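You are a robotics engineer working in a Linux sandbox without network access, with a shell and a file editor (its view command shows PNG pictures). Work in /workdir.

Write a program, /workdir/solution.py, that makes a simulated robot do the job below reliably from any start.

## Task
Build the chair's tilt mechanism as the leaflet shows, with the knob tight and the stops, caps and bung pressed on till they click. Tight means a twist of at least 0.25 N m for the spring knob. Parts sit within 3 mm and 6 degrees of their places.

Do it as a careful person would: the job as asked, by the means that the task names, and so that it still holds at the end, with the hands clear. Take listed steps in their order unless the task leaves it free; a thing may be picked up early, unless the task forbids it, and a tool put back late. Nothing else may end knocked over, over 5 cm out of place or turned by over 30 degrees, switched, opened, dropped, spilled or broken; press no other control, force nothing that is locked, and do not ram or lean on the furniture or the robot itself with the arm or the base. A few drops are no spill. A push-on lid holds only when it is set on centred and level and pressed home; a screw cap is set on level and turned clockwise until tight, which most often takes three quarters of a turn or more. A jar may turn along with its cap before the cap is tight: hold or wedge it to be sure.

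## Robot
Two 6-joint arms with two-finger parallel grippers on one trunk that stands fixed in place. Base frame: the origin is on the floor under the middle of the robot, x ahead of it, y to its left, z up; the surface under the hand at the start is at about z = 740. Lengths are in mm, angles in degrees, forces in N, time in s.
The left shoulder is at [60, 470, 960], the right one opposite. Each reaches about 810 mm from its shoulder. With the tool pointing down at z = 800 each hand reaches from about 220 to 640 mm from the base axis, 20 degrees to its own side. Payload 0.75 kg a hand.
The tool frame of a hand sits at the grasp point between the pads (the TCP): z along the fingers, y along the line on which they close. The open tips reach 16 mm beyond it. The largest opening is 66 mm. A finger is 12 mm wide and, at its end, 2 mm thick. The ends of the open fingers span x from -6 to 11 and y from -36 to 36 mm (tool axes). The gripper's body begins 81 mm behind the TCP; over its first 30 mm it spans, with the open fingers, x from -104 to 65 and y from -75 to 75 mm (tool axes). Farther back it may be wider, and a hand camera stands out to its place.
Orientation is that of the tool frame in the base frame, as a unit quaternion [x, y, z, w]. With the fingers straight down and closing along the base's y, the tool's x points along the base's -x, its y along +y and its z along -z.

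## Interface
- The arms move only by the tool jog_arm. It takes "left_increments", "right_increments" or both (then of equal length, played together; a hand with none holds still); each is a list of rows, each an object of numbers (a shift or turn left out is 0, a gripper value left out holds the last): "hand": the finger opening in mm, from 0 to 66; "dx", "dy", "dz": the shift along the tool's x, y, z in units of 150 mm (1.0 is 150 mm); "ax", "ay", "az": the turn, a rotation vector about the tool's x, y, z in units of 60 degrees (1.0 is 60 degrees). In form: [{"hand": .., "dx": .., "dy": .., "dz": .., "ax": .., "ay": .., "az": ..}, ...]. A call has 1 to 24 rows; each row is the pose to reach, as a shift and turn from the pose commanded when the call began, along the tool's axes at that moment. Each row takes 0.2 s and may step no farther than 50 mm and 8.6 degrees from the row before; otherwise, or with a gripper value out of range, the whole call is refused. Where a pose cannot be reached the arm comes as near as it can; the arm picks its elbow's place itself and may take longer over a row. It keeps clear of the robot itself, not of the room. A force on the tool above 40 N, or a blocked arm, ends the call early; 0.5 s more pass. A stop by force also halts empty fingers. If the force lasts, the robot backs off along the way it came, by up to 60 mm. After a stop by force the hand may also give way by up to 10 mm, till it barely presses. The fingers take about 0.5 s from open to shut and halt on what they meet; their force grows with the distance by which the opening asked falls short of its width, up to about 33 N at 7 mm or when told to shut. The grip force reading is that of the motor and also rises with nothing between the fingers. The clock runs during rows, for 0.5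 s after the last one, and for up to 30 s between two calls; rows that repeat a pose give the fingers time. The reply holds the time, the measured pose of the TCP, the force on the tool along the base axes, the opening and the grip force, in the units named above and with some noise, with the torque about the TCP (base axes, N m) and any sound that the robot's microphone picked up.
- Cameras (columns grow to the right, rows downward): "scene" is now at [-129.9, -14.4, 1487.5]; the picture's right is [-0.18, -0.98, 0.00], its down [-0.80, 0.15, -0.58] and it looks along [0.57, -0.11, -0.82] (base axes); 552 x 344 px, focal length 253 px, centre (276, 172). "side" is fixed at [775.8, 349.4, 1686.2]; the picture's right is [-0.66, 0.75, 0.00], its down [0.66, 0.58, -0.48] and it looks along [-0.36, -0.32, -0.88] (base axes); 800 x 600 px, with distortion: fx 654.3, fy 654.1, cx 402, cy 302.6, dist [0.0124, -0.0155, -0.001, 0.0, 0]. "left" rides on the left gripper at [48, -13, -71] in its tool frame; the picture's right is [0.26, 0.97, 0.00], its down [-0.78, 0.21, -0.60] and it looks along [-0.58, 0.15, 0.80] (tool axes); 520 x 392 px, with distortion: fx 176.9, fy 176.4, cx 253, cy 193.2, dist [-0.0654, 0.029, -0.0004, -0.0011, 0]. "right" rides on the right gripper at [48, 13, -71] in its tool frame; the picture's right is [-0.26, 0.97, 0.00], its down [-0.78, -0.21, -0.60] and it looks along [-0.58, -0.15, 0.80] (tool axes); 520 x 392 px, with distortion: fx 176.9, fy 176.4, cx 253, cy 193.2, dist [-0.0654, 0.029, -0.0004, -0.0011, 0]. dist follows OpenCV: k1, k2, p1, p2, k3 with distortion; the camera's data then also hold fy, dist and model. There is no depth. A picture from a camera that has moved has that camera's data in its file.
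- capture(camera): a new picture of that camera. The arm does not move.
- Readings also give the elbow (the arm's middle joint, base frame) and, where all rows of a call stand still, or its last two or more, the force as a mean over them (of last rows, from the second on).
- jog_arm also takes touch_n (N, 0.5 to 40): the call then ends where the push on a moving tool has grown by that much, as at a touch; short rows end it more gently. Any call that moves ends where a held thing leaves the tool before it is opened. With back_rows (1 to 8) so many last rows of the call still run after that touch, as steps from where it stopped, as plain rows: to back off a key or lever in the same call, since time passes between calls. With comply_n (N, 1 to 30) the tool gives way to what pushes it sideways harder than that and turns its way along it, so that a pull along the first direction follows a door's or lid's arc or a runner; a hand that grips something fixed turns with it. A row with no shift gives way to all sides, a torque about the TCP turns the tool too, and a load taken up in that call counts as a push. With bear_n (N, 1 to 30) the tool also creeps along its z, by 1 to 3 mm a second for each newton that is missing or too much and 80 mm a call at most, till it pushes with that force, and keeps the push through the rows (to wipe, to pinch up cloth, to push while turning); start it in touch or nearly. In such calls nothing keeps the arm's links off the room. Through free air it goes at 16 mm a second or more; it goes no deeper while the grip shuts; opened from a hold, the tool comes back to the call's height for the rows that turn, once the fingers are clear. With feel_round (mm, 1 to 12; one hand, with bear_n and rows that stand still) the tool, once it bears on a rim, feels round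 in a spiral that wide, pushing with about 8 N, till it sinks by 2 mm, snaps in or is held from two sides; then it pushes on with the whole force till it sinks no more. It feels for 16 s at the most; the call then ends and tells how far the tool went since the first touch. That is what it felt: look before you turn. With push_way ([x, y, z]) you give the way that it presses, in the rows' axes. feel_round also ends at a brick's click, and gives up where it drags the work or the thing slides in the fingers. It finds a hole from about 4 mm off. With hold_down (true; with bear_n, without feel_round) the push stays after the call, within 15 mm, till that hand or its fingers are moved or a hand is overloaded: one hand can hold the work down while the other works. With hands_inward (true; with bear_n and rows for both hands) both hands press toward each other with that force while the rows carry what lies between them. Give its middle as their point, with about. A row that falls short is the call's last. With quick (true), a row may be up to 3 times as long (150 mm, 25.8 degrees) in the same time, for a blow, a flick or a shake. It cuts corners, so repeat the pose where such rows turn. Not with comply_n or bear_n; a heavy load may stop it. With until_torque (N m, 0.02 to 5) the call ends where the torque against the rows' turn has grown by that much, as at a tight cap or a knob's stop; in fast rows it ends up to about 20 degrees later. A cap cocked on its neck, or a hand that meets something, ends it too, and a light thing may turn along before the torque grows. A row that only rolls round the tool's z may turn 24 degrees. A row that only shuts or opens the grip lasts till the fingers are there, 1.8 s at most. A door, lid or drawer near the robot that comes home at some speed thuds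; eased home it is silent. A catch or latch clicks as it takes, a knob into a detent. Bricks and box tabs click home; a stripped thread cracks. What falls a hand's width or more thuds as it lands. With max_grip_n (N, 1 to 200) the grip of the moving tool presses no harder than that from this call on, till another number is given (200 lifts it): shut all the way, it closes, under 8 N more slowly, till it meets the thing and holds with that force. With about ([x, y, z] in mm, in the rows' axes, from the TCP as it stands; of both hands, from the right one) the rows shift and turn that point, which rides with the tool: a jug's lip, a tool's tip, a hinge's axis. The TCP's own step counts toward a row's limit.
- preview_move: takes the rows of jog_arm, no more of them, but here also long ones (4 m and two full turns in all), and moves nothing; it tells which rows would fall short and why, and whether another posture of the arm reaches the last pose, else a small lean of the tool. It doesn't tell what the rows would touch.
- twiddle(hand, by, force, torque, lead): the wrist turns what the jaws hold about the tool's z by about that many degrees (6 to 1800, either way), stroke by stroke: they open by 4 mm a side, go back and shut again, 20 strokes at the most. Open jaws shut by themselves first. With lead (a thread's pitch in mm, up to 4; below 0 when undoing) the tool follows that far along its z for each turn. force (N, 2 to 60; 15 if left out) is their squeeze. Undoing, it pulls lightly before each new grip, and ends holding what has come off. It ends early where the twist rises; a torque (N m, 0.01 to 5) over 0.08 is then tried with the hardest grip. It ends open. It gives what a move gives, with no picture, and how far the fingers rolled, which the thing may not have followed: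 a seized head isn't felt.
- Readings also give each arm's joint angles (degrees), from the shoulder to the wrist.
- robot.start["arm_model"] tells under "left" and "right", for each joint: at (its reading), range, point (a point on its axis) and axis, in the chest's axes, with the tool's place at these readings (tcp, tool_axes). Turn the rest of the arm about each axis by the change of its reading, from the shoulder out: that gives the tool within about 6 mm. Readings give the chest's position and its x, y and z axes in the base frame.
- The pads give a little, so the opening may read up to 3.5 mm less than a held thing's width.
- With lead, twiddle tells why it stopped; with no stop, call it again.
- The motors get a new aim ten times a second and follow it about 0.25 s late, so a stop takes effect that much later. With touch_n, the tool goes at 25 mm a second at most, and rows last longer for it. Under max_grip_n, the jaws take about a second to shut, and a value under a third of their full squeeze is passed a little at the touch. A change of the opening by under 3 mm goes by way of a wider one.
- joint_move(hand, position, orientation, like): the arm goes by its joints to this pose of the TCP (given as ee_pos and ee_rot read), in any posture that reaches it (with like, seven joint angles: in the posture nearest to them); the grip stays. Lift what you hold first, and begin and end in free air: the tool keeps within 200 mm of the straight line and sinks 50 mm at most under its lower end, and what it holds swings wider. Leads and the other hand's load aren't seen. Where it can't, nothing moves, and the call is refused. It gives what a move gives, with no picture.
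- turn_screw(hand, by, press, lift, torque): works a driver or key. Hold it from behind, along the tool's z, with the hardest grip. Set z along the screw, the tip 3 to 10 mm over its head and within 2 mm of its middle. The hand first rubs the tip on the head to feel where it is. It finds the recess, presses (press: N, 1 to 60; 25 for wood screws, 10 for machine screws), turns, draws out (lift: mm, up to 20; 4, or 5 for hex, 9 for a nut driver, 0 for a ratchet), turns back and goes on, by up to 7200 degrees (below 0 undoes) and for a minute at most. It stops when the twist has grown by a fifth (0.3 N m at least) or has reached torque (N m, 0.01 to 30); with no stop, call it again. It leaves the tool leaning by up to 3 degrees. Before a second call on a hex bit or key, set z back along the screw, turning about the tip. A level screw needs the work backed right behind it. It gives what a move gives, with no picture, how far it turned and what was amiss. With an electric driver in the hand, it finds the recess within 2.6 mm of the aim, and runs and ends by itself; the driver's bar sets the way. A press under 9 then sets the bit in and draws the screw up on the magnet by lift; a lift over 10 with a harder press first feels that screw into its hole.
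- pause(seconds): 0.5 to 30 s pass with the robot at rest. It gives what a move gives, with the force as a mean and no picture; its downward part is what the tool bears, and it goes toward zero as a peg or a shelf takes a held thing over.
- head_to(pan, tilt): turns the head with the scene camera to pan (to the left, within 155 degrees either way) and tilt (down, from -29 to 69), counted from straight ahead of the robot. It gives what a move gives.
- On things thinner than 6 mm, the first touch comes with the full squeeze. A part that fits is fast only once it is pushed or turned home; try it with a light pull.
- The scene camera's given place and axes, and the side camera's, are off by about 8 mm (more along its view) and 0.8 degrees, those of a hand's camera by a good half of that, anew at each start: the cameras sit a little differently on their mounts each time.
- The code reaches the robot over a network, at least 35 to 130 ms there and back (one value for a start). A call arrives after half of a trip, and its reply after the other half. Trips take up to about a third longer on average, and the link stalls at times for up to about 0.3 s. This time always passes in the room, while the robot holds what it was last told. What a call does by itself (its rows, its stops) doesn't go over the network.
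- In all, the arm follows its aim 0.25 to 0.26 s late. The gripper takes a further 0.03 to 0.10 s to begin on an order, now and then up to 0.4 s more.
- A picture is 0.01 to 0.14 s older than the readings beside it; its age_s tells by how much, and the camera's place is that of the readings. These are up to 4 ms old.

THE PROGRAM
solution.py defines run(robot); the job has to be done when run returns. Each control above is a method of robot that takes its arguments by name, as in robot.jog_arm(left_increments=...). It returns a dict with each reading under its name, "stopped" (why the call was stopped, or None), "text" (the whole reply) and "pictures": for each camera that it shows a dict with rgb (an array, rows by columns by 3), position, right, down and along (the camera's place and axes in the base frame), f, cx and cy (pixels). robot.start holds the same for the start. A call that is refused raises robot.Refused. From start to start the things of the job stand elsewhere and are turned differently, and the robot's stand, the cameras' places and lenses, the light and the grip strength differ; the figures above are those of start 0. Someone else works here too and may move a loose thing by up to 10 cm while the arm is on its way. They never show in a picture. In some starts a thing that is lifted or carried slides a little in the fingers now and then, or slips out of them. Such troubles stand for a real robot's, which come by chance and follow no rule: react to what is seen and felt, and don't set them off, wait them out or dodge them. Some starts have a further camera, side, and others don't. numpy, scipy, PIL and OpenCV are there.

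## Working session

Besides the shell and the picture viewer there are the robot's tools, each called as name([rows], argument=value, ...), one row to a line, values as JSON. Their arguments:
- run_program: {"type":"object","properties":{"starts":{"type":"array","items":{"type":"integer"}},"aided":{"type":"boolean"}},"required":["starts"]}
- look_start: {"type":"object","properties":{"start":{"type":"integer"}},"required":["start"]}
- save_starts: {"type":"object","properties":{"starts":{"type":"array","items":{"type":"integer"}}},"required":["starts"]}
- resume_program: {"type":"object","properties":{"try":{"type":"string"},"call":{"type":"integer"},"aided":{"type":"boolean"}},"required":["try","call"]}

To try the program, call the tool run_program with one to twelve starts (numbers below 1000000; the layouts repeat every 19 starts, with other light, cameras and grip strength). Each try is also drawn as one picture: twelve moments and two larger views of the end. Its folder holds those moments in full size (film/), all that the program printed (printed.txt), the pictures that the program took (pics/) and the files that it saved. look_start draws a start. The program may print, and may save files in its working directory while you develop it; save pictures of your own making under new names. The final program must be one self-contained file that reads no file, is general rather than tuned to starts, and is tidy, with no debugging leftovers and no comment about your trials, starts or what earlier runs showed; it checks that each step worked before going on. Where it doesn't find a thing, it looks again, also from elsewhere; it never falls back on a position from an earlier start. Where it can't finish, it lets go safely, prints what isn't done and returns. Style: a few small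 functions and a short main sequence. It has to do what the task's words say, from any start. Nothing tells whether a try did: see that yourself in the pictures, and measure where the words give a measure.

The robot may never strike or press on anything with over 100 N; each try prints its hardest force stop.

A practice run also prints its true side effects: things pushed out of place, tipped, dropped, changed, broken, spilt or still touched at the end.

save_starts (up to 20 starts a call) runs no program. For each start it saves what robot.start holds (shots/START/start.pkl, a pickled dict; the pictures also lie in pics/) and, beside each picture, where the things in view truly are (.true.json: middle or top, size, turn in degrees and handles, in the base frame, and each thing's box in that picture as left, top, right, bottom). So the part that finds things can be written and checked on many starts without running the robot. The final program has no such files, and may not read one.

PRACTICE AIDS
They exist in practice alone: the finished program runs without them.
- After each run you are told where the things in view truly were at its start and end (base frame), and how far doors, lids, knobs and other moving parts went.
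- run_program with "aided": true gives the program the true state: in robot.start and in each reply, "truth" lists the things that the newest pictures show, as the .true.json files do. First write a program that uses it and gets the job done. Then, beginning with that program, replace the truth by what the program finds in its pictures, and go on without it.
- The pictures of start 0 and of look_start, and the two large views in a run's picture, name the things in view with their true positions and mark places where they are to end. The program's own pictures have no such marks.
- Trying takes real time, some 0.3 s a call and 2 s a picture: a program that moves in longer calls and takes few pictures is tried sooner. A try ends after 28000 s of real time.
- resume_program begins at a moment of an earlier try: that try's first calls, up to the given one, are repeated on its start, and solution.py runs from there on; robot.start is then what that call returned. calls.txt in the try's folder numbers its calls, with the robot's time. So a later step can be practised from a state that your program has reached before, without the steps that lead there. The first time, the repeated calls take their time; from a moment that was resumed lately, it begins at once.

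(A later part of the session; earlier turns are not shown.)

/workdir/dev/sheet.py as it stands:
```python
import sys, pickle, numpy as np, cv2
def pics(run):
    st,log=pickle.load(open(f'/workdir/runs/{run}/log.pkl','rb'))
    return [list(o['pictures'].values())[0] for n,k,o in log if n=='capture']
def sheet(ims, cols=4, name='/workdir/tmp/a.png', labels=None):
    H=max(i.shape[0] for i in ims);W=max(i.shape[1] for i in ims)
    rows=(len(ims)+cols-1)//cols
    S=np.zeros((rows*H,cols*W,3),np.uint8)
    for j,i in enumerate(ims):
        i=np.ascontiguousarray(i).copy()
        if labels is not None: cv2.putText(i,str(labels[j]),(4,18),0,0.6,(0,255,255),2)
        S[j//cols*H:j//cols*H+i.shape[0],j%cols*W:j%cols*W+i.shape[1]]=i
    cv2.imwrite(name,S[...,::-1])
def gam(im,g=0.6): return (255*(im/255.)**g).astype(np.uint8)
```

```bash
cd /workdir; cat lib/parts.py lib/arm.py
```

```text
from edge import *

TABLE, TRAY, CRADLE = 740.0, 752.0, 776.0
PEGS = [(-19, -72, 0), (19, -72, 0), (12, 90, 0)]
PIVOT, STUD = np.array([0, -10, 30.0]), np.array([0, 46, 0.0])


def plate_model():
    solids = [box((-75, 75), (-110, 110), (0, 4), "dark"), Rod(4.8, 4, 58, "veil", STUD),
              Rod(5, 58, 91, "steel", STUD), Rod((5, 4), 91, 92, "steel", STUD)]
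    solids += [Rod(4, 0, 4, None, (x, y, 0)) for x in (-60, 60) for y in (-95, 95)]
    solids += [Rod(2.5, 11.5, 11.8, "steel", peg) for peg in PEGS]
    for x in (-1, 1):
        solids += [box((31.3 * x, 45.1 * x), (-26, 6), (4, 19), "dark"),
                   Rod(16, 31.3 * x, 45.1 * x, "dark", PIVOT, X), Rod(8.3, 31.3 * x, 45.1 * x, None, PIVOT, X)]
    return solids


def rocker_model():
    return [box((-30, 30), (-76, -12.4), (-14, 14), "steel"), box((-26, 26), (-12.4, 110), (-14, -7), "steel"),
            Rod(13.8, -30, 30, "steel", axis=X), Rod(18, 14, 36, "steel", (0, -51, 0)),
            Rod(14, 14, 36, None, (0, -51, 0)), Rod(5.8, -14, -7, None, (0, 56, 0)),
            box((-30, 30), (-56, -48), (-4, 4), None), Rod(5.2, -30, 30, None, axis=X)]


def cap_model(radius, height, bore, paint):
    return [Rod((radius - 0.7, radius), 0, 0.7, paint), Rod(radius, 0.7, height - 0.9, paint),
            Rod((radius, radius - 0.9), height - 0.9, height, paint), Rod(bore, 0, height - 4, None)]


def finger_model(side, paint):
    wedge = [(x, y, 16) for x in (8.5, -1.6) for y in (0, 0.3)] + grid((19.9, -17.4), (3.9, 21.4), (-36,)).tolist()
    root = [(x, y, z) for y in (4, 24.5) for x, z in ((20, -36), (-17.4, -36), (27, -56), (21, -80), (-22, -80), (-22, -52))]
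    return [Block(np.multiply(wedge, (1, side, 1)), paint), Block(np.multiply(root, (1, side, 1)), "veil"),
            Rod(13.5, 4.5 * side, 24.5 * side, "veil", (14.8, 0, -51.2), Y)]


MODELS = {
    "plate": plate_model(),
    "rocker": rocker_model(),
    "stop": cap_model(8.6, 12, 2.6, "yellow"),
    "bush": [Rod((7.1, 7.85), 0, 1, "white"), Rod(7.85, 1, 14, "white"), Rod(11.85, 14, 22, "white"), Rod(5.2, 0, 22, None)],
    "pin": [Rod((3.4, 4.9), 0, 3, "brass"), Rod(4.9, 3, 122, "brass"), Rod(9.55, 122, 137, "brass")],
    "pin cap": cap_model(10.1, 18, 5.2, "red"),
    "lever": [Rod(3.5, 0, 150, "steel"), Rod(5.8, 68, 72, "steel"), box((-6, 6), (-15.3, 15.3), (150, 198), "dark")],
    "lever cap": cap_model(8.1, 18, 3.8, "blue"),
    "seat": [Rod(18.4, 0, 6.5, "brass"), Rod(10.2, 6.5, 12, "brass"), Rod(5.5, 0, 12, None)],
    "spring": [Rod(15.5, 0, 44, "green"), Rod(11.9, 0, 44, None)],
    "washer": [Rod(18.2, 0, 5, "white"), Rod(5.8, 0, 5, None)],
    "knob": [Rod(22.5, 0, 30, "dark"), Rod((22.5, 19.5), 30, 33, "dark")],
    "bung": [Rod(13.7, 0, 13, "orange"), Rod(18, 13, 25, "orange")],
}
FINGERS = {side: finger_model(side, "veil") for side in (-1, 1)}


def shell(low, high, step):
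    """Points on the walls between two level rectangles, each given as (x from, x to, y from, y to, z)."""
    points = []
    for x0, x1, y0, y1, z in np.linspace(low, high, int(abs(high[4] - low[4]) / step) + 2):
        xs, ys = (np.linspace(a, b, int(abs(b - a) / step) + 2) for a, b in ((x0, x1), (y0, y1)))
        points += [grid(xs, (y0, y1), (z,)), grid((x0, x1), ys, (z,))]
    return np.unique(np.vstack(points), axis=0)


FINGER_SHELL = np.vstack([shell((-1.6, 8.5, 0, 2, 16), (-17.4, 20, 3.9, 21.4, -36), 4),
                          shell((-22, 28, 4, 24.5, -42), (-22, 28, 4, 24.5, -80), 7)])
BODY_SHELL = np.vstack([shell((-35, 35, -75, 75, -81), (-35, 35, -75, 75, -150), 14),
                        shell((-104, -35, -25, 25, -103), (-104, -35, -25, 25, -150), 14),
                        shell((30, 66, -35, 35, -66), (30, 66, -35, 35, -110), 12)])


def hand_shell(opening):
    finger = FINGER_SHELL + Y * opening / 2
    return np.vstack([finger, finger * (1, -1, 1), BODY_SHELL])


class Kind:
    """How a part is handled. It goes in along its -z, with the end at its origin first.

    spot: where the pads take it; width: its width there; beyond: how far the tips pass that spot;
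    entry: how far from its place it first meets the work; lean: the best angle between tool and part;
    spins: the turns about its z that leave it the same, if it is not round.
    """

    def __init__(self, spot, width, beyond, entry, lean, spins=None):
        self.spot, self.width, self.beyond, self.entry = np.array(spot, float), width, beyond, entry
        self.lean, self.spins = lean, spins


KINDS = {
    "stop": Kind((0, 0, 8), 17, 4.5, 8, 15),
    "rocker": Kind((0, -51, 27), 36, 9, 76, 15, (0,)),
    "bush": Kind((0, 0, 21), 23.7, 4, 14, -55),
    "pin": Kind((0, 0, 80), 10, 5, 122, -50),
    "pin cap": Kind((0, 0, 13), 20, 4, 16, -55),
    "lever": Kind((0, 0, 86), 7, 5, 68, -50, (0, 180)),
    "lever cap": Kind((0, 0, 13), 16, 4, 8, -55),
    "seat": Kind((0, 0, 4.5), 37, 3, 69, 15),
    "spring": Kind((0, 0, 30), 31, 10, 62.5, 15),
    "washer": Kind((0, 0, 3), 36.4, 3.5, 18.5, 15),
    "knob": Kind((0, 0, 24), 46, 12, 14, 0),
    "bung": Kind((0, 0, 20), 36, 4.5, 13, 15),
}


def sideways(x, y, side):
    return pose((x, y, PIVOT[2]), frame(side * X, Z))


STEPS = [("stop", pose(np.add(peg, 4 * Z))) for peg in PEGS] + [
    ("rocker", pose(PIVOT)),
    ("bush", sideways(-31.1, PIVOT[1], -1)),
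    ("bush", sideways(31.1, PIVOT[1], 1)),
    ("pin", sideways(-69, PIVOT[1], 1)),
    ("pin cap", sideways(-53.1, PIVOT[1], -1)),
    ("lever", sideways(38, -62, -1)),
    ("lever cap", sideways(30, -62, 1)),
    ("seat", pose(STUD + 23 * Z)),
    ("spring", pose(STUD + 29.5 * Z)),
    ("washer", pose(STUD + 73.5 * Z)),
    ("knob", pose(STUD + 78.5 * Z)),
    ("bung", pose(PIVOT + (0, -51, 23))),
]
from parts import *
from scipy.optimize import least_squares

JOINTS = [0, 1, 3, 4, 5, 6]
PLAY = np.array([0.26, 0.68, 0.42, 0.1, 0.1, 0.2])
SAFE = 910.0
SAG = np.array([0, 0.55, 0, 0, 0, 0])
STIFFNESS = np.array([78, 190, 212, 44, 66, 25.0])


class Trouble(Exception):
    """Something did not go as planned."""


def gap_between(A, B):
    """Shift and turn from A to B along the base axes."""
    return np.r_[B[:3, 3] - A[:3, 3], Rotation.from_matrix(B[:3, :3] @ A[:3, :3].T).as_rotvec(degrees=True)]


def between(A, B, share):
    d = gap_between(A, B) * share
    return pose(A[:3, 3] + d[:3], to_pose(d)[:3, :3] @ A[:3, :3])


class Chain:
    """An arm's kinematics; joint angles are in degrees."""

    def __init__(self, start, hand):
        model, chest = start["arm_model"][hand], np.array(start["chest position"])
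        self.at, self.range = np.array(model["at"])[JOINTS], np.array(model["range"])[JOINTS]
        self.points, self.axes = np.array(model["point"])[JOINTS] + chest, unit(np.array(model["axis"])[JOINTS])
        self.tool = pose(model["tcp"] + chest, Rotation.from_matrix(np.transpose(model["tool_axes"])).as_matrix())

    def place(self, q):
        """The tool's pose, and how it changes with each joint."""
        turns = Rotation.from_rotvec(self.axes * (q - self.at)[:, None], degrees=True).as_matrix()
        R, p, axes, points = np.eye(3), np.zeros(3), np.zeros((6, 3)), np.zeros((6, 3))
        for k, (step, axis, point) in enumerate(zip(turns, self.axes, self.points)):
            axes[k], points[k] = R @ axis, R @ point + p
            R, p = R @ step, p + R @ (point - step @ point)
        T = pose(p, R) @ self.tool
        return T, np.vstack([np.radians(np.cross(axes, T[:3, 3] - points)).T, axes.T])

    def solve(self, T, q):
        """The joint angles near q that give the pose T, or None."""
        q = np.array(q, float)
        for _ in range(30):
            now, J = self.place(q)
            miss = gap_between(now, T)
            if np.abs(miss).max() < 0.005:
                inside = np.all((q > self.range[:, 0] + 3) & (q < self.range[:, 1] - 3))
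                return q if inside else None
            step = np.linalg.solve(J.T @ J + 1e-4 * np.eye(6), J.T @ miss)
            q += step * min(1, 25 / np.abs(step).max())
        return None

    def posture(self, T):
        """Joint angles for the pose T with the elbow up and the wrist bent down, or None."""
        upper, fore, hand = (np.linalg.norm(b - a) for a, b in ((self.points[1], self.points[2]),
                             (self.points[2], self.points[4]), (self.points[4], self.tool[:3, 3])))
        wrist = T[:3, 3] - hand * T[:3, 2] - self.points[1]
        far = np.linalg.norm(wrist)
        if not 150 < far < upper + fore - 5:
            return None
        slope = np.degrees(np.arccos(wrist[2] / far))
        lift = np.degrees(np.arccos((upper ** 2 + far ** 2 - fore ** 2) / (2 * upper * far)))
        drop = np.degrees(np.arccos((fore ** 2 + far ** 2 - upper ** 2) / (2 * fore * far)))
        shoulder = slope - lift - np.degrees(np.arccos(unit(self.points[2] - self.points[1])[2])) + self.at[1]
        q = np.array([np.degrees(np.arctan2(wrist[1], wrist[0])) * self.axes[0, 2], shoulder, slope + drop - shoulder, 0, 0, 0])
        straight, J = self.place(q)
        F = frame(J[3:, 3], np.cross(J[3:, 4], J[3:, 3]))
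        q[3:] = Rotation.from_matrix(F.T @ T[:3, :3] @ straight[:3, :3].T @ F).as_euler("ZYZ", degrees=True)
        q[5] *= np.sign(J[3:, 3] @ J[3:, 5])
        return self.solve(T, q) if q[4] > 12 and abs(q[3]) < 135 else None


def tool_axes(heading, pitch):
    """Fingers that close level, the camera's side toward the heading, and the tips swung that way by pitch."""
    return turn(Z, heading) @ turn(Y, -pitch) @ np.diag([1.0, -1, -1])


class Arm:
    """One arm with its hand camera. Poses are true ones, as far as the readings' errors are known."""

    def __init__(self, robot, hand):
        self.robot, self.hand, self.side = robot, hand, 1 if hand == "left" else -1
        self.chain = Chain(robot.start, hand)
        self.read(robot.start)
        self.mount = inv(self.chain.place(self.q)[0]) @ View(robot.start["pictures"][hand]).place
        self.aim, self.error = self.q + SAG, np.zeros(9)

    def read(self, reply):
        self.reply, self.gap = reply, reply[self.hand + "_finger_gap"]
        q = np.array(reply[self.hand + "_joint angles"])[JOINTS]
        told = pose(reply[self.hand + "_ee_pos"], Rotation.from_quat(reply[self.hand + "_ee_rot"]).as_matrix())
        now, J = self.chain.place(q)
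        self.q = q + np.linalg.solve(J.T @ J + 0.3 * np.eye(6), J.T @ gap_between(now, told))

    def true(self, q=None, error=None):
        q, error = self.q if q is None else q, self.error if error is None else error
        return pose(error[6:]) @ self.chain.place(q + error[:6])[0]

    def solve(self, T, near=None):
        q = self.chain.solve(pose(-self.error[6:]) @ T, (self.q if near is None else near) + self.error[:6])
        return None if q is None else q - self.error[:6]

    def posture(self, T):
        q = self.chain.posture(pose(-self.error[6:]) @ T)
        return None if q is None else q - self.error[:6]

    def jog(self, aims, grip=None, **options):
        """Commands these joint angles, one row each, and tells whether all rows ran."""
        back = inv(self.chain.place(self.aim)[0])
        rows = [to_vector(back @ self.chain.place(q)[0]) / (150, 150, 150, 60, 60, 60) for q in aims]
        rows = [dict(zip(("dx", "dy", "dz", "ax", "ay", "az"), map(float, row))) for row in rows]
        if grip is not None:
            rows[0]["hand"] = float(grip)
        self.read(self.robot.jog_arm(**{self.hand + "_increments": rows}, **options))
        self.aim = np.array(aims[-1])
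        return not self.reply["stopped"]

    def follow(self, path, grip=None, trust=0.7, **options):
        """Runs along joint angles, leading each joint by its friction, and learns from where it ends."""
        aims, last, lead = [], self.q, self.aim - self.q - SAG
        for q in path:
            moves = np.clip((np.abs(q - last) - 0.02) / 0.06, 0, 1)
            lead = moves * np.sign(q - last) * PLAY + (1 - moves) * np.clip(lead, -PLAY, PLAY)
            aims.append(q + SAG + lead)
            last = q
        aims = self.subdivide([self.aim] + aims)
        for k in range(0, len(aims), 20):
            rows = aims[k:k + 20]
            if not self.jog(rows + rows[-1:] * (k + 20 >= len(aims)), grip, **options):
                self.aim = self.q + SAG
                return False
        self.aim = self.aim + trust * (self.q - path[-1])
        return True

    def subdivide(self, aims):
        out = []
        for a, b in zip(aims, aims[1:]):
            d = gap_between(self.chain.place(a)[0], self.chain.place(b)[0])
            n = int(max(np.linalg.norm(d[:3]) / 44, np.linalg.norm(d[3:]) / 7.6, np.abs(b - a).max() / 12)) + 1
            out += [a + (b - a) * (k + 1) / n for k in range(n)]
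        return out

    def line(self, T, step=30.0, start=None):
        """Joint angles along the straight way to T, or None."""
        q = self.q if start is None else start
        A, path = self.true(q), []
        d = gap_between(A, T)
        n = int(max(np.linalg.norm(d[:3]) / step, np.linalg.norm(d[3:]) / 6)) + 1
        for k in range(n):
            q, last = self.solve(between(A, T, (k + 1) / n), q), q
            if q is None or np.abs(q - last).max() > 45:
                return None
            path.append(q)
        return path

    def move(self, T, grip=None, within=None, step=30.0, **options):
        """Goes straight to T through free air, and corrects until it is within so many mm."""
        for _ in range(5):
            path = self.line(T, step)
            if path is None:
                raise Trouble("a pose is out of reach")
            if not self.follow(path, grip, **options):
                raise Trouble("the %s arm was stopped" % self.hand)
            if within is None or np.linalg.norm(gap_between(self.true(), T) * (1, 1, 1, 0.5, 0.5, 0.5)) < within:
                break

    def travel(self, T, grip=None, height=SAFE):
        """Goes up, over by its joints, and down to T."""
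        end = self.posture(T)
        if end is None:
            raise Trouble("a pose is out of reach")
        rise, sink = self.climb(self.q, height), self.climb(end, height)
        over = np.linspace(rise[-1], sink[-1], int(np.abs(rise[-1] - sink[-1]).max() / 6) + 2)[1:]
        for q in over[:-1]:
            while self.true(q)[2, 3] < height - 15:
                q[1] -= 1
        if not self.follow(rise[1:] + list(over) + sink[-2::-1], grip):
            raise Trouble("the %s arm was stopped" % self.hand)

    def climb(self, q, height):
        """Joint angles from q up to a height: straight as far as the arm reaches, then by the shoulder."""
        path = [q]
        while self.true(path[-1])[2, 3] < height - 1:
            T = self.true(path[-1])
            q = self.solve(pose(Z * min(30, height - T[2, 3])) @ T, path[-1])
            smooth = q is not None and np.abs(q - path[-1]).max() < 20
            path.append(q if smooth else path[-1] - (0, 2.5, 0, 0, 0, 0))
        return path

    def push(self, force, q, at=(0, 0, 10), rows=2, steps=3):
        """Leans the soft joints beyond the angles q so far that a point of the tool pushes with this force."""
        T, J = self.chain.place(q)
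        levers = np.degrees(J[:3]) + np.cross(J[3:].T, T[:3, :3] @ at).T
        lean = np.degrees(levers.T @ force / 1000 / STIFFNESS)
        aim = q + SAG + lean + 0.5 * np.clip(lean, -PLAY, PLAY)
        if not self.jog(self.subdivide(list(np.linspace(self.aim, aim, steps + 1))) + [aim] * rows):
            self.aim = self.q + SAG
            raise Trouble("the %s arm was stopped" % self.hand)

    def relax(self):
        self.push(np.zeros(3), self.q, rows=0, steps=2)

    def grip(self, opening, **options):
        self.jog([self.aim], opening, **options)

    def look(self):
        """A picture, with the joint angles and the opening that go with it."""
        view = View(self.robot.capture(camera=self.hand)["pictures"][self.hand])
        view.q, view.gap = self.q, self.gap
        return view

    def camera(self, view):
        return self.true(view.q) @ self.mount

    def fingers(self, view):
        return [(FINGERS[s], inv(self.mount) @ pose(Y * s * view.gap / 2)) for s in (-1, 1)]

    def fit_mount(self, views):
        """Finds how the camera sits on the hand from the outlines of the fingers."""
        fingers = {s: finger_model(s, "finger") for s in (-1, 1)}
        shifts, score = grid(*[np.arange(-13.5, 14, 1.5)] * 3), 0
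        for view in views[:3]:
            for s in (-1, 1):
                T = inv(self.mount) @ pose(Y * s * view.gap / 2)
                moves = np.tile(T, (len(shifts), 1, 1))
                moves[:, :3, 3] -= shifts @ T[:3, :3].T
                score = score + scan(view, (fingers[s], T), [], moves, 2.5)
        first, nominal = shifts[np.argmax(score)], self.mount

        def mount(x):
            return pose(x[:3]) @ nominal @ to_pose(np.r_[0, 0, 0, x[3:]])

        def finger(view, s):
            return lambda x: inv(mount(x)) @ pose(Y * s * view.gap / 2)

        scenes = [(v, fingers[s], finger(v, s), lambda x, v=v, s=s: [(FINGERS[-s], finger(v, -s)(x))])
                  for v in views for s in (-1, 1)]
        x, _, counts = fit(scenes, (8, 8, 8, 0.3, 0.3, 0.3), (5, 3, 2, 2), np.r_[first, 0, 0, 0], 1.5)
        self.mount = mount(x)
        return x, np.sum(counts, axis=0)
```

```bash
cd /workdir; cat lib/world.py lib/plan.py lib/hands.py lib/aid.py lib/dbg.py lib/x7.py
```

```text
from arm import *


def flat(x, y, yaw, z=TABLE):
    return pose((x, y, z), turn(Z, yaw))


def yaw_of(T):
    return np.degrees(np.arctan2(T[1, 0], T[0, 0]))


def viewpoint(arm, spot, heading, pitch, distance):
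    """The tool pose from which the camera has the spot ahead of the fingers."""
    R = tool_axes(heading, pitch)
    return pose(spot - R @ (arm.mount[:3, 3] + Z * distance), R)


def outward(arm, spot):
    d = spot - arm.chain.points[1]
    return np.degrees(np.arctan2(d[1], d[0]))


def lock_plate(arm, view, guess, doubt, bodies=()):
    """The plate's pose in the camera, from a guess in the room that may be some mm off."""
    T, others = inv(arm.camera(view)) @ guess, arm.fingers(view) + list(bodies)
    if doubt > 3:
        steps = np.arange(-doubt, doubt + 0.1, 3.0)
        moves = np.array([T @ flat(*g, 0) for g in grid(steps, steps, steps[np.abs(steps) < 13] / 2)])
        T = moves[np.argmax(scan(view, (MODELS["plate"], T), others, moves, 4, 6))]
    spread, reaches = ((10, 10, 10, 3, 3, 3), (16, 10, 6, 4, 3, 2)) if doubt > 3 else ((2, 2, 2, 0.7, 0.7, 0.7), (8, 5, 3, 2))
    x, cover, (count,) = fit([(view, MODELS["plate"], lambda x: T @ to_pose(x), lambda x: others)], spread, reaches)
    return T @ to_pose(x), count, np.sqrt(np.diag(cover))


def fit_errors(arms, sights, plate):
    """Finds the errors of both arms' readings from their sights of the plate; returns its pose."""
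    def misses(x):
        at = flat(*x[18:])
        out = [to_vector(inv(seen) @ inv(arm.true(q, x[9 * arms.index(arm):][:9]) @ arm.mount) @ at) * (1, 1, 1, 3, 3, 3)
               for arm, q, seen in sights]
        return np.r_[np.ravel(out), x[:18] / np.tile((1, 1, 1, 4, 4, 4, 8, 8, 8), 2)]

    found = least_squares(misses, np.r_[arms[0].error, arms[1].error, plate[:2, 3], yaw_of(plate)], loss="soft_l1")
    for k, arm in enumerate(arms):
        arm.error = found.x[9 * k:][:9]
    return flat(*found.x[18:]), found.fun[:-18].reshape(-1, 6)


def park(arm, grip=None):
    arm.travel(pose((360, 400 * arm.side, 960), tool_axes(-120 * arm.side, 0)), grip)
from world import *

GROUND = ([box((0, 1200), (-900, 900), (TABLE - 30, TABLE), "")], np.eye(4))


class Part:
    def __init__(self, name, place):
        self.name, self.place = name, place


def grasp(name, spin, lean):
    """The tool's pose in the part's frame."""
    kind = KINDS[name]
    return pose(kind.spot, tool_axes(spin, lean)) @ pose((-3.3, 0, kind.beyond - 16))


def strain(arm, T):
    """How awkward a pose is for the arm; infinite if it is out of reach."""
    q = arm.posture(T)
    if q is None:
        return np.inf
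    return np.sum(np.maximum((30 - q[4], abs(q[3]) - 70, abs(q[5]) - 150, 35 - q[2]), 0) / (12, 30, 12, 10))


def crowding(T, opening, bodies):
    """How near the hand comes to the bodies; infinite if it meets one."""
    points = apply(T, hand_shell(opening))
    points = points[points[:, 2] < TABLE + 135]
    gaps = np.array([clearance(points, body) for body in bodies])
    return np.inf if gaps.min() < -0.5 else np.sum(6 * np.exp(-gaps / 3.5))


def ways_to_hold(arm, name, place, opening, bodies, clear_of, leans):
    """The cost of each (spin, lean) with which the arm can hold the part there and also at the clear place."""
    first = 0 if KINDS[name].spins or abs(place[2, 2]) > 0.995 else np.degrees(np.arctan2(place[2, 1], place[2, 0]))
    spins = (0, 180) if KINDS[name].spins else first + np.arange(0, 360, 15)
    ways = {}
    for spin in spins:
        for lean in leans:
            G = grasp(name, spin, lean)
            T = place @ G
            if T[2, 2] < -0.45 and abs(T[2, 1]) < 0.55:
                cost = 8 * abs(T[2, 1]) + strain(arm, T)
                if cost < np.inf:
                    cost += strain(arm, clear_of(T)) + crowding(T, opening, bodies)
                if cost < np.inf:
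                    ways[spin, lean] = cost
    return ways


def plan_move(arm, part, goal, rise, here, there, leans=None):
    """The cheapest way to take the part and bring it to the goal: cost, grasp, goal; or None."""
    kind = KINDS[part.name]
    leans = range(-180, 180, 5) if leans is None else leans
    picks = ways_to_hold(arm, part.name, part.place, kind.width + 12, here, lambda T: T @ pose(-45 * Z), leans)
    puts = ways_to_hold(arm, part.name, goal, kind.width + 8, there, lambda T: pose(rise * goal[:3, 2]) @ T,
                        {lean for _, lean in picks})
    plans = [(a + b + abs(lean - kind.lean) / 12, spin, lean, other - spin)
             for (spin, lean), a in picks.items() for (other, same), b in puts.items()
             if same == lean and (not kind.spins or (other - spin) % 360 in kind.spins)]
    if not plans:
        return None
    cost, spin, lean, twist = min(plans)
    return cost, grasp(part.name, spin, lean), goal @ pose(R=turn(Z, twist))
from plan import *
from dbg import *


class Bench:
    """What is known of the things on the table. Fitted parts have their places in the plate's frame."""

    def __init__(self, arms, plate):
        self.arms, self.plate, self.loose, self.fitted, self.trays = arms, plate, [], [], []

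    def work(self):
        return [(MODELS["plate"], self.plate)] + [(MODELS[p.name], self.plate @ p.place) for p in self.fitted]

    def bodies(self, but=None):
        return self.work() + [(MODELS[p.name], p.place) for p in self.loose if p is not but]


def in_camera(arm, view, bodies):
    back = inv(arm.camera(view))
    return [(solids, back @ T) for solids, T in bodies]


def refine(arm, view, name, guess, about, spread, bodies, tries=None):
    """A part's pose from a guess whose spread is given along the axes of the pose 'about'."""
    C, others = inv(arm.camera(view)), arm.fingers(view) + in_camera(arm, view, bodies)

    def where(x):
        return C @ about @ to_pose(x) @ inv(about) @ guess

    first = np.zeros(6)
    if tries is not None:
        first = tries[np.argmax(scan(view, (MODELS[name], where(first)), others, np.array([where(x) for x in tries])))]
    x, cover, (count,) = fit([(view, MODELS[name], where, lambda x: others)], spread, (6, 4, 3, 2), first, 1.5, name == "rocker")
    say('   refine', name, x, count, np.sqrt(np.diag(cover)))
    return inv(C) @ where(x), count


def noted(arm, view, items):
    C = inv(arm.camera(view))
    arm.robot.notes.append((arm.robot.n - 1, arm.hand, arm.mount, view.gap, [(n, C @ T) for n, T in items]))


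class Hold:
    """A part in a hand."""

    def __init__(self, bench, arm, name, place):
        self.bench, self.arm, self.name, self.kind = bench, arm, name, KINDS[name]
        held = inv(arm.true()) @ place
        spot = apply(held, self.kind.spot) * (1, 0, 1)
        self.held = pose(spot, frame(held[:3, 2] * (1, 0, 1), held[:3, 0])) @ pose(-self.kind.spot)

    def place(self):
        return self.arm.true() @ self.held

    def offset(self, seat):
        """Where the part is in the frame of its seat on the plate."""
        return to_vector(inv(self.bench.plate @ seat) @ self.place())

    def tool(self, seat, out, aside=(0, 0)):
        """The tool pose that has the part so far out of its seat."""
        return self.bench.plate @ seat @ pose((*aside, out)) @ inv(self.held)

    def sight(self, doubt):
        """Looks again at the part in the fingers and at the plate."""
        arm, bench = self.arm, self.bench
        view = arm.look()
        tool = arm.true(view.q)
        about = pose(apply(tool @ self.held, self.kind.spot), tool[:3, :3])
        part, count = refine(arm, view, self.name, tool @ self.held, about, (1.5, 0.6, 1.5, 0.7, 1.5, 0.7), bench.work())
        self.held = inv(tool) @ part
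        seen, count, sd = lock_plate(arm, view, bench.plate, doubt, in_camera(arm, view, bench.work()[1:] + [(MODELS[self.name], part)]))
        say('   plate', to_vector(inv(bench.plate) @ arm.camera(view) @ seen), count, sd)
        bench.plate = arm.camera(view) @ seen
        noted(arm, view, [(self.name, part), ('plate', bench.plate)] + [(p.name, bench.plate @ p.place) for p in bench.fitted])

    def note(self, label, seat):
        say('    ', label, self.offset(seat), self.arm.reply[self.arm.hand + '_ft_force'], extra(self.arm.reply), '#%d' % self.arm.robot.n)

    def advance(self, seat, outs):
        for out in outs:
            self.arm.move(self.tool(seat, out), trust=0, step=5)
            self.note(out, seat)
            if self.offset(seat)[2] > out + 3.5 or 'snap' in self.arm.reply['text']:
                return False
        return True

    def feel(self, seat, force=8, wide=4):
        arm, way = self.arm, -(self.bench.plate @ seat)[:3, 2]
        arm.jog([arm.aim] * 2, bear_n=force, feel_round=wide, push_way=[float(v) for v in arm.true()[:3, :3].T @ way])
        arm.aim = arm.q + SAG
        self.note('felt', seat)

    def press(self, seat, forces):
        arm, way = self.arm, -(self.bench.plate @ seat)[:3, 2]
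        q, out = arm.q, self.offset(seat)[2]
        for force in forces:
            arm.push(way * force, q, apply(self.held, self.kind.spot))
            self.note('press %d' % force, seat)
            if 'snap' in arm.reply['text'] or self.offset(seat)[2] < out - 5:
                break
        arm.relax()

    def let_go(self, back=45):
        self.arm.relax()
        self.arm.grip(self.kind.width + 10)
        self.arm.move(self.arm.true() @ pose(-back * Z), step=10)


def take(bench, arm, part, G):
    kind = KINDS[part.name]
    arm.travel(part.place @ G @ pose(-45 * Z), 66)
    view = arm.look()
    steps, lying = np.arange(-9, 9.1, 1.5), abs(part.place[2, 2]) < 0.9 or kind.spins
    tries = grid(steps, steps, [0], [0], [0], np.arange(-2, 3) * 2.0 if lying else [0])
    part.place, count = refine(arm, view, part.name, part.place, pose(apply(part.place, kind.spot)), (8, 8, 0.6, 0.3, 0.3, 4 if lying else 0.01), bench.bodies(part), tries)
    noted(arm, view, [(part.name, part.place)])
    T = part.place @ G
    arm.move(T @ pose(-25 * Z), min(kind.width + 12, 66), 1.5)
    arm.move(T @ pose(-10 * Z), within=1.5)
    arm.move(T, within=1.2, step=5)
    say('grasp', part.name, 'off', to_vector(inv(T) @ arm.true()))
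    hold = Hold(bench, arm, part.name, part.place)
    arm.grip(0)
    arm.jog([arm.aim] * 2)
    gap = arm.gap
    arm.move(pose(35 * Z) @ arm.true(), step=10)
    say('   gap', gap, arm.gap, extra(arm.reply))
    bench.loose.remove(part)
    return hold


def offer(hold, seat):
    entry = hold.kind.entry
    hold.arm.travel(hold.tool(seat, entry + 12))
    hold.sight(6)
    hold.arm.move(hold.tool(seat, entry + 5), within=1.5)
    hold.sight(2)
    hold.arm.move(hold.tool(seat, entry + 3), within=0.8)
    hold.note('offered', seat)
from plan import *

NAMES = {'socket rocker': 'rocker', 'pivot bush': 'bush', 'pivot pin': 'pin', 'paddle lever': 'lever', 'spring seat': 'seat', 'tension spring': 'spring',
         'thrust washer': 'washer', 'tilt stop': 'stop', 'pin cap': 'pin cap', 'lever cap': 'lever cap', 'spring knob': 'knob', 'socket bung': 'bung'}


def from_truth(truth):
    out, yaws = [], {1: 0, -1: 0}
    for t in truth:
        if t['name'] == 'socket rocker' and t['centre'][1] > 150: yaws[1] = t['yaw']
        if t['name'] == 'spring seat' and t['centre'][1] < -150: yaws[-1] = t['yaw'] + 90
    for t in truth:
        n, c = NAMES.get(t['name']), np.array(t['centre'], float)
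        if n is None: continue
        side = 1 if c[1] > 0 else -1
        if n == 'rocker': T = flat(*c[:2], t['yaw'], 774) @ pose(-17 * Y)
        elif t['tilt'] > 60:
            axis = turn(Z, yaws[side]) @ Y * side
            T = pose(c - axis * t['size'][2] / 2, frame(axis, Z))
        else: T = pose((*c[:2], t['foot_top_z'][0]))
        out.append(Part(n, T))
    return out
from arm import *
import pickle, io, base64, zlib, time
np.set_printoptions(precision=2, suppress=True, linewidth=200)
RESUME = None


class Tap:
    """Logs every call."""
    def __init__(s, robot):
        s.r, s.start, s.Refused, s.log, s.n = robot, robot.start, robot.Refused, [], 0
        s.notes, s.seen, s.base = [], [], 0
        s.note(robot.start)
    def note(s, out):
        if out.get('truth'): s.seen = out['truth']
    def __getattr__(s, name):
        def call(**k):
            out = getattr(s.r, name)(**k)
            s.n += 1
            s.log.append((name, k, out)); s.note(out)
            return out
        return call
    def save(s):
        pickle.dump((s.start, s.log, s.base), open('log.pkl', 'wb'))
        pickle.dump(s.notes, open('notes.pkl', 'wb'))


def thing(truth, name, near=None):
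    L = [t for t in truth if t['name'] == name]
    if near is not None: L.sort(key=lambda t: np.linalg.norm(np.array(t['centre'][:2]) - near[:2]))
    return L[0] if L else None


def say(*a):
    with open('out.txt', 'a') as f: print(*a, file=f)


def extra(reply):
    return [l for l in reply['text'].split('\n') if l and not l.startswith(('left_', 'right_', 'chest', 'head pan', 'time_s', 'left joints', 'right joints', 'stops so far'))]


def checkpoint(tap, state, label=''):
    names = {id(v): k for k, v in globals().items() if isinstance(v, type)}
    class P(pickle.Pickler):
        def persistent_id(s, o):
            if o is tap: return 'robot'
            if isinstance(o, type) and id(o) in names: return names[id(o)]
            if isinstance(o, dict) and 'pictures' in o: return 'reply'
    b = io.BytesIO(); P(b).dump((tap.n, state))
    open('state_%d.pkl' % tap.n, 'wb').write(b.getvalue())
    say('CHECKPOINT', tap.n, label)


def restore(tap):
    class U(pickle.Unpickler):
        def persistent_load(s, k):
            return tap if k == 'robot' else tap.start if k == 'reply' else globals()[k]
    tap.n, state = U(io.BytesIO(zlib.decompress(base64.b64decode(RESUME)))).load()
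    tap.base = tap.n
    return state
from aid import *
from hands import *


def fresh(bench):
    robot = bench.arms[0].robot
    robot.capture(camera='side')
    return robot.seen


def report(bench, name):
    truth = bench.arms[0].robot.seen
    p = thing(truth, 'cheek plate')
    P = flat(*p['centre'][:2], p['yaw'])
    for t in truth:
        if NAMES.get(t['name']) == name:
            say('TRUE', name, apply(inv(P), t['centre']), t['yaw'] - p['yaw'], t['tilt'], t['foot_top_z'], 'plate', p['centre'], p['yaw'])


def step(bench, name, seat):
    kind, goal = KINDS[name], bench.plate @ seat
    side = np.sign(goal[1, 2])
    part = min([p for p in bench.loose if p.name == name and (name != 'bush' or p.place[1, 3] * side > 0)], key=lambda p: abs(p.place[1, 3]))
    arm = bench.arms[int(part.place[1, 3] < -60)]
    other = bench.arms[1 - bench.arms.index(arm)]
    if abs(other.true()[1, 3]) < 300: park(other)
    stage = 54 if name == 'pin' else 0
    B = [GROUND] + bench.bodies(part)
    cost, G, goal = plan_move(arm, part, goal @ pose(stage * Z), kind.entry + 12 - stage, B, B, [0] if name == 'knob' else None)
    seat = inv(bench.plate) @ goal @ pose(-stage * Z)
    say('=====', name, arm.hand, cost, to_vector(G))
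    hold = take(bench, arm, part, G)
    offer(hold, seat)
    e = kind.entry
    if name == 'knob':
        hold.advance(seat, [e, e - 2.5, e - 5])
        checkpoint(arm.robot, dict(bench=bench, hold=hold, seat=seat), 'knob on')
        for _ in range(3):
            arm.read(arm.robot.twiddle(hand=arm.hand, by=1080, force=15, torque=0.4, lead=1.5))
            hold.note('twiddle', seat)
            if arm.reply['stopped']: break
        arm.aim = arm.q + SAG
    else:
        if not hold.advance(seat, [e, e - 2.5, e - 5]):
            if 'snap' not in arm.reply['text']: hold.feel(seat)
        now = hold.offset(seat)[2]
        if 'snap' not in arm.reply['text'] and now < e - 3:
            outs = list(np.linspace(now, stage, int(abs(now - stage) / 9) + 2)[1:])
            if not hold.advance(seat, outs) and 'snap' not in arm.reply['text'] and hold.offset(seat)[2] > stage + 5:
                hold.press(seat, (4, 8))
                if hold.offset(seat)[2] > stage + 5: hold.advance(seat, [o for o in outs if o < hold.offset(seat)[2]])
        if name == 'pin':
            hold.sight(2)
            arm.relax()
            arm.grip(34)
            place = hold.place()
            arm.move(pose(place[:3, 2] * 52) @ arm.true(), within=1.2, step=10)
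            hold.held = inv(arm.true()) @ place
            hold.kind = Kind((0, 0, 132), 19, 5, 0, 0)
            arm.grip(0)
            say('regrip', arm.gap)
            hold.sight(2)
            if not hold.advance(seat, [50, 44, 38, 34, 28, 20, 12, 6, 0]) and hold.offset(seat)[2] > 5: hold.feel(seat)
        if 'snap' not in arm.reply['text'] and name not in ('rocker', 'seat', 'spring', 'washer'):
            hold.press(seat, (4, 7, 10, 13) if abs(goal[2, 2]) < 0.5 else (5, 10, 15, 20, 25))
    hold.sight(2)
    hold.note('seen', seat)
    hold.let_go()
    bench.fitted.append(Part(name, seat))
    view = arm.look()
    noted(arm, view, [(name, bench.plate @ seat), ('plate', bench.plate)] + [(p.name, bench.plate @ p.place) for p in bench.fitted[:-1]])
    report(bench, name)


def run(robot):
    robot = Tap(robot)
    try:
        S = restore(robot)
        if 'bench' not in S:
            S = dict(bench=Bench(S['arms'], S['plate']))
            S['bench'].loose = from_truth(fresh(S['bench']))
            say([p.name for p in S['bench'].loose])
        bench = S['bench']
        for name, seat in STEPS[len(bench.fitted):UPTO]:
            step(bench, name, seat)
            checkpoint(robot, dict(bench=bench), name)
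    finally:
        robot.save()

UPTO = 7
```

```bash
cd /workdir; cat lib/skills.py lib/x5.py; python show.py 016_start15 234,248,253,263,281,284,293 3 60,230,170,370
```

```text
from world import *
from dbg import *


def refine(arm, view, name, guess, spread, doubt=0.0, bodies=(), creases=False, axes=None):
    """A part's pose in the room, from a guess whose spread is given along the axes (the room's if none)."""
    C, solids, others = inv(arm.camera(view)), MODELS[name], arm.fingers(view) + list(bodies)
    about = pose(guess[:3, 3], axes)

    def where(x):
        return C @ about @ to_pose(x) @ inv(about) @ guess

    first = np.zeros(6)
    if doubt:
        steps = np.arange(-doubt, doubt + 0.1, 1.5)
        tries = grid(steps, steps, [0], [0], [0], np.arange(-2, 3) * 2.0 if spread[5] > 3 else [0])
        first = tries[np.argmax(scan(view, (solids, where(first)), others, np.array([where(x) for x in tries])))]
    x, cover, (count,) = fit([(view, solids, where, lambda x: others)], spread, (6, 4, 3, 2), first, 1.5, creases)
    say('   refine', name, x, count, np.sqrt(np.diag(cover)))
    return inv(C) @ where(x), count


def grasp_pose(point, heading, pitch, depth):
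    R = tool_axes(heading, pitch)
    return pose(point - R @ (3.3, 0, depth), R)


def pick(arm, name, part, spot, heading, pitch, depth, opening, spread, force=200):
    T = grasp_pose(apply(part, spot), heading, pitch, depth)
    arm.travel(T @ pose(-50 * Z), 66)
    part, count = refine(arm, arm.look(), name, part, spread, 9)
    T = grasp_pose(apply(part, spot), heading, pitch, depth)
    arm.move(T @ pose(-22 * Z), opening, 1.5)
    arm.move(T, within=1.5, step=8)
    say('grasp', name, 'off', to_vector(inv(T) @ arm.true()))
    held = inv(arm.true()) @ part
    arm.grip(0, max_grip_n=force)
    arm.jog([arm.aim] * 2)
    say('   gap', arm.gap, arm.reply[arm.hand + '_grasp_force'], extra(arm.reply))
    held[1, 3] -= apply(held, spot)[1]
    arm.move(pose(35 * Z) @ arm.true(), step=10)
    say('   lifted gap', arm.gap, extra(arm.reply))
    return held


def aligned(tool, held, goal, spin=False):
    """The tool pose that brings the held part to the goal; a round part keeps its spin."""
    if spin:
        return goal @ inv(held)
    now = tool @ held
    return pose(goal[:3, 3], frame(goal[:3, 2], now[:3, 0])) @ inv(held)


def sight(arm, name, held, plate, placed=(), creases=False):
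    """Looks again at the held part and the plate."""
    view = arm.look()
    C, tool = arm.camera(view), arm.true(view.q)
    bodies = [(MODELS[n], inv(C) @ plate @ T) for n, T in placed]
    part, count = refine(arm, view, name, tool @ held, (2, 1, 2, 2, 3, 2), 0, bodies + [(MODELS["plate"], inv(C) @ plate)], creases, tool[:3, :3])
    seen, count, sd = lock_plate(arm, view, plate, 6, bodies + [(MODELS[name], inv(C) @ part)])
    say('   plate', to_vector(inv(plate) @ C @ seen), count, sd)
    arm.robot.notes.append((arm.robot.n - 1, arm.hand, arm.mount, view.gap, [(name, inv(C) @ part), ('plate', seen)] + [(n, seen @ T) for n, T in placed]))
    return inv(tool) @ part, C @ seen


def bear(arm, way, force, rows=2, **options):
    """Pushes along the way with the rows standing still."""
    q = arm.q
    arm.jog([arm.aim] * rows, bear_n=force, push_way=[float(v) for v in arm.true()[:3, :3].T @ way], **options)
    arm.aim = arm.q + SAG
    say('   bear', force, options, gap_between(arm.true(q), arm.true()), arm.reply[arm.hand + '_ft_force'], extra(arm.reply))


def calibrate(arms, plate):
    sights = []
    for arm in arms:
        views, poses = [], []
        spot = plate[:3, 3] + Z * 20
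        out = outward(arm, spot)
        for h, p, d in ((50, -25, 230), (0, -40, 220), (-40, -25, 230), (-70, 0, 230), (-110, 35, 210), (-130, 20, 210), (-130, 45, 220)):
            for more in (0, 10, 20):
                T = viewpoint(arm, spot, out + 180 - h * arm.side, p + more * (1 if abs(h) > 90 else -1), d)
                T[2, 3] = max(T[2, 3], 875)
                if arm.posture(T) is not None:
                    poses.append(T)
                    break
        for k, T in enumerate(poses):
            arm.travel(T, 66 if k != 2 else 10, 875)
            views.append(arm.look())
        say(arm.hand, len(poses), 'mount', *arm.fit_mount(views))
        for v in views:
            seen, count, sd = lock_plate(arm, v, plate, 30)
            if count[0] > 0.5 * count[1]:
                sights.append((arm, v.q, seen))
        park(arm)
    plate, res = fit_errors(arms, sights, plate)
    say(np.abs(res).mean(0), plate[:3, 3], yaw_of(plate), arms[0].error, arms[1].error)
    return plate


from skills import *


def note(arm, name, held, plate, seat, label):
    say('  ', label, to_vector(inv(plate @ seat) @ arm.true() @ held), 'call', arm.robot.n)


def release(arm, opening, back=45):
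    arm.move(arm.true(), trust=0)
    arm.grip(opening)
    arm.move(arm.true() @ pose(-back * Z), step=10)


def enter(arm, name, held, plate, seat, depths, spin=False):
    for z in depths:
        arm.move(aligned(arm.true(), held, plate @ seat @ pose(z * Z), spin), trust=0.3 if z == depths[0] else 0)
        at = to_vector(inv(plate @ seat) @ arm.true() @ held)
        say('    ', z, at, arm.reply[arm.hand + '_ft_force'], extra(arm.reply))
        if at[2] > z + 3.5: return False
    return True


def press(arm, name, held, plate, seat, forces, until='snap'):
    q, way = arm.q, -(plate @ seat)[:3, 2]
    for f in forces:
        arm.push(way * f, q, held[:3, 3])
        say('     press', f, to_vector(inv(plate @ seat) @ arm.true() @ held), arm.reply[arm.hand + '_ft_force'], extra(arm.reply))
        if until in arm.reply['text']: break
    arm.relax()


def fresh(S):
    robot = S['arms'][0].robot
    robot.capture(camera='side')
    S['truth'] = robot.seen


def relock(arm, plate, doubt=12):
    view = arm.look()
    seen, count, sd = lock_plate(arm, view, plate, doubt)
    t = thing(arm.robot.seen, 'cheek plate')
    P = arm.camera(view) @ seen
    say('   relock', to_vector(P), count, t and (t['centre'], t['yaw'], t['tilt']))
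    return flat(*P[:2, 3], yaw_of(P))


def spin(arm, plate, by, heading):
    s = np.sign(by)
    def tool(plate, more=0, z=0):
        return grasp_pose(apply(plate, (0, -10, 12 + z)), yaw_of(plate) + heading - 54 * s + more, 0, 11)
    arm.travel(tool(plate, 0, 100), 36)
    plate = relock(arm, plate)
    arm.move(tool(plate, 0, 45), within=1.5)
    arm.move(tool(plate), step=10)
    arm.grip(66)
    for more in np.linspace(0, by + 10 * s, 5)[1:]:
        arm.move(tool(plate, more), trust=0, step=10)
        arm.look()
        t = thing(arm.robot.seen, 'cheek plate')
        say('turn', more, gap_between(tool(plate, more), arm.true()), arm.reply[arm.hand + '_ft_torque'], arm.gap, extra(arm.reply), t and (t['centre'], t['yaw'], t['tilt']))
    plate = plate @ pose((0, -10, 0), turn(Z, by)) @ pose((0, 10, 0))
    arm.move(tool(plate), trust=0)
    arm.grip(36)
    arm.move(tool(plate, 0, 100))
    return relock(arm, plate, 18)


def shift(S):
    left, right = S['arms']
    plate = S['plate']
    T = grasp_pose(apply(plate, (38.2, -10, 12)), 180, 0, 11)
    right.travel(pose(70 * Z) @ T, 50)
    plate = relock(right, plate)
    T = grasp_pose(apply(plate, (38.2, -10, 12)), yaw_of(plate) - 90, 0, 11)
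    right.move(T, 36, within=1.5, step=10)
    right.grip(0)
    right.jog([right.aim] * 2)
    say('gap', right.gap, right.reply['right_mean force'])
    held = inv(T) @ plate
    for _ in range(2):
        right.move(pose(2 * Z) @ flat(390, -45, -90) @ inv(held), step=10)
    right.relax()
    plate = flat(*(right.true() @ held)[:2, 3], yaw_of(right.true() @ held))
    right.grip(36)
    right.move(pose(80 * Z) @ right.true())
    plate = relock(right, plate)
    plate = spin(right, plate, 110, 270)
    plate = spin(right, plate, -90 - yaw_of(plate), 270)
    S['plate'] = plate
    park(right)


def stops(S):
    left, right = S['arms']
    fresh(S)
    T = sorted([t for t in S['truth'] if t['name'] == 'tilt stop'], key=lambda t: -t['centre'][1])
    for k, (t, peg) in enumerate(zip(T[::-1], PEGS)):
        pitch = (20, 20, 38)[k]
        held = pick(left, 'stop', pose((*t['centre'][:2], t['foot_top_z'][0])), (0, 0, 8), (-80, -80, -100)[k], pitch, 11.5, (34, 34, 27)[k], (8, 8, .5, .3, .3, .01))
        seat = pose(np.add(peg, (0, 0, 4)))
        plate = S['plate']
        left.travel(aligned(pose(R=tool_axes((-80, -80, -50)[k], pitch)), held, plate @ seat @ pose(25 * Z)))
        held, plate = sight(left, 'stop', held, plate, S['placed'])
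        left.move(aligned(left.true(), held, plate @ seat @ pose(12 * Z)), within=1.0, step=8)
        note(left, 'stop', held, plate, seat, 'before')
        if not enter(left, 'stop', held, plate, seat, (9.5, 7, 4.5, 2, 0)):
            bear(left, -Z, 8, feel_round=4)
            note(left, 'stop', held, plate, seat, 'felt')
        if 'snap' not in left.reply['text']: press(left, 'stop', held, plate, seat, (6, 12, 18, 24))
        held, plate = sight(left, 'stop', held, plate, S['placed'])
        note(left, 'stop', held, plate, seat, 'seen')
        release(left, 30)
        S['placed'].append(('stop', seat))
        left.look()
        say(thing(left.robot.seen, 'tilt stop', apply(plate, peg)), apply(plate, peg))
        S['plate'] = plate


def rocker(S):
    left, right = S['arms']
    plate, placed = S['plate'], S['placed']
    t = thing(S['truth'], 'socket rocker')
    held = pick(left, 'rocker', flat(*t['centre'][:2], t['yaw'], 774) @ pose(-17 * Y), (0, -51, 26), t['yaw'], 20, 8, 56, (8, 8, 1.5, .5, .5, 5))
    seat = pose(PIVOT)
    left.travel(aligned(None, held, plate @ seat @ pose(95 * Z), True))
    held, plate = sight(left, 'rocker', held, plate, placed, True)
    left.move(aligned(None, held, plate @ seat @ pose(82 * Z), True), within=1.0)
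    held, plate = sight(left, 'rocker', held, plate, placed, True)
    for z in (80, 77, 74, 71, 66, 55, 45, 35, 30, 25, 15, 5, 0, -3):
        left.move(aligned(None, held, plate @ seat @ pose(z * Z), True), trust=0.3 if z > 0 else 0)
        at = to_vector(inv(plate @ seat) @ left.true() @ held)
        say(z, at, left.reply['left_ft_force'], extra(left.reply))
        if at[2] > z + 5: break
    held, plate = sight(left, 'rocker', held, plate, placed, True)
    note(left, 'rocker', held, plate, seat, 'seen')
    release(left, 56, 60)
    left.look()
    say(thing(left.robot.seen, 'socket rocker'), thing(left.robot.seen, 'cheek plate'))
    placed.append(('rocker', seat))


def run(robot):
    robot = Tap(robot)
    try:
        S = restore(robot)
        steps = [shift, stops, rocker]
        while S['stage'] < len(steps):
            steps[S['stage']](S)
            S['stage'] += 1
            checkpoint(robot, S, S['stage'])
    finally:
        robot.save()
```

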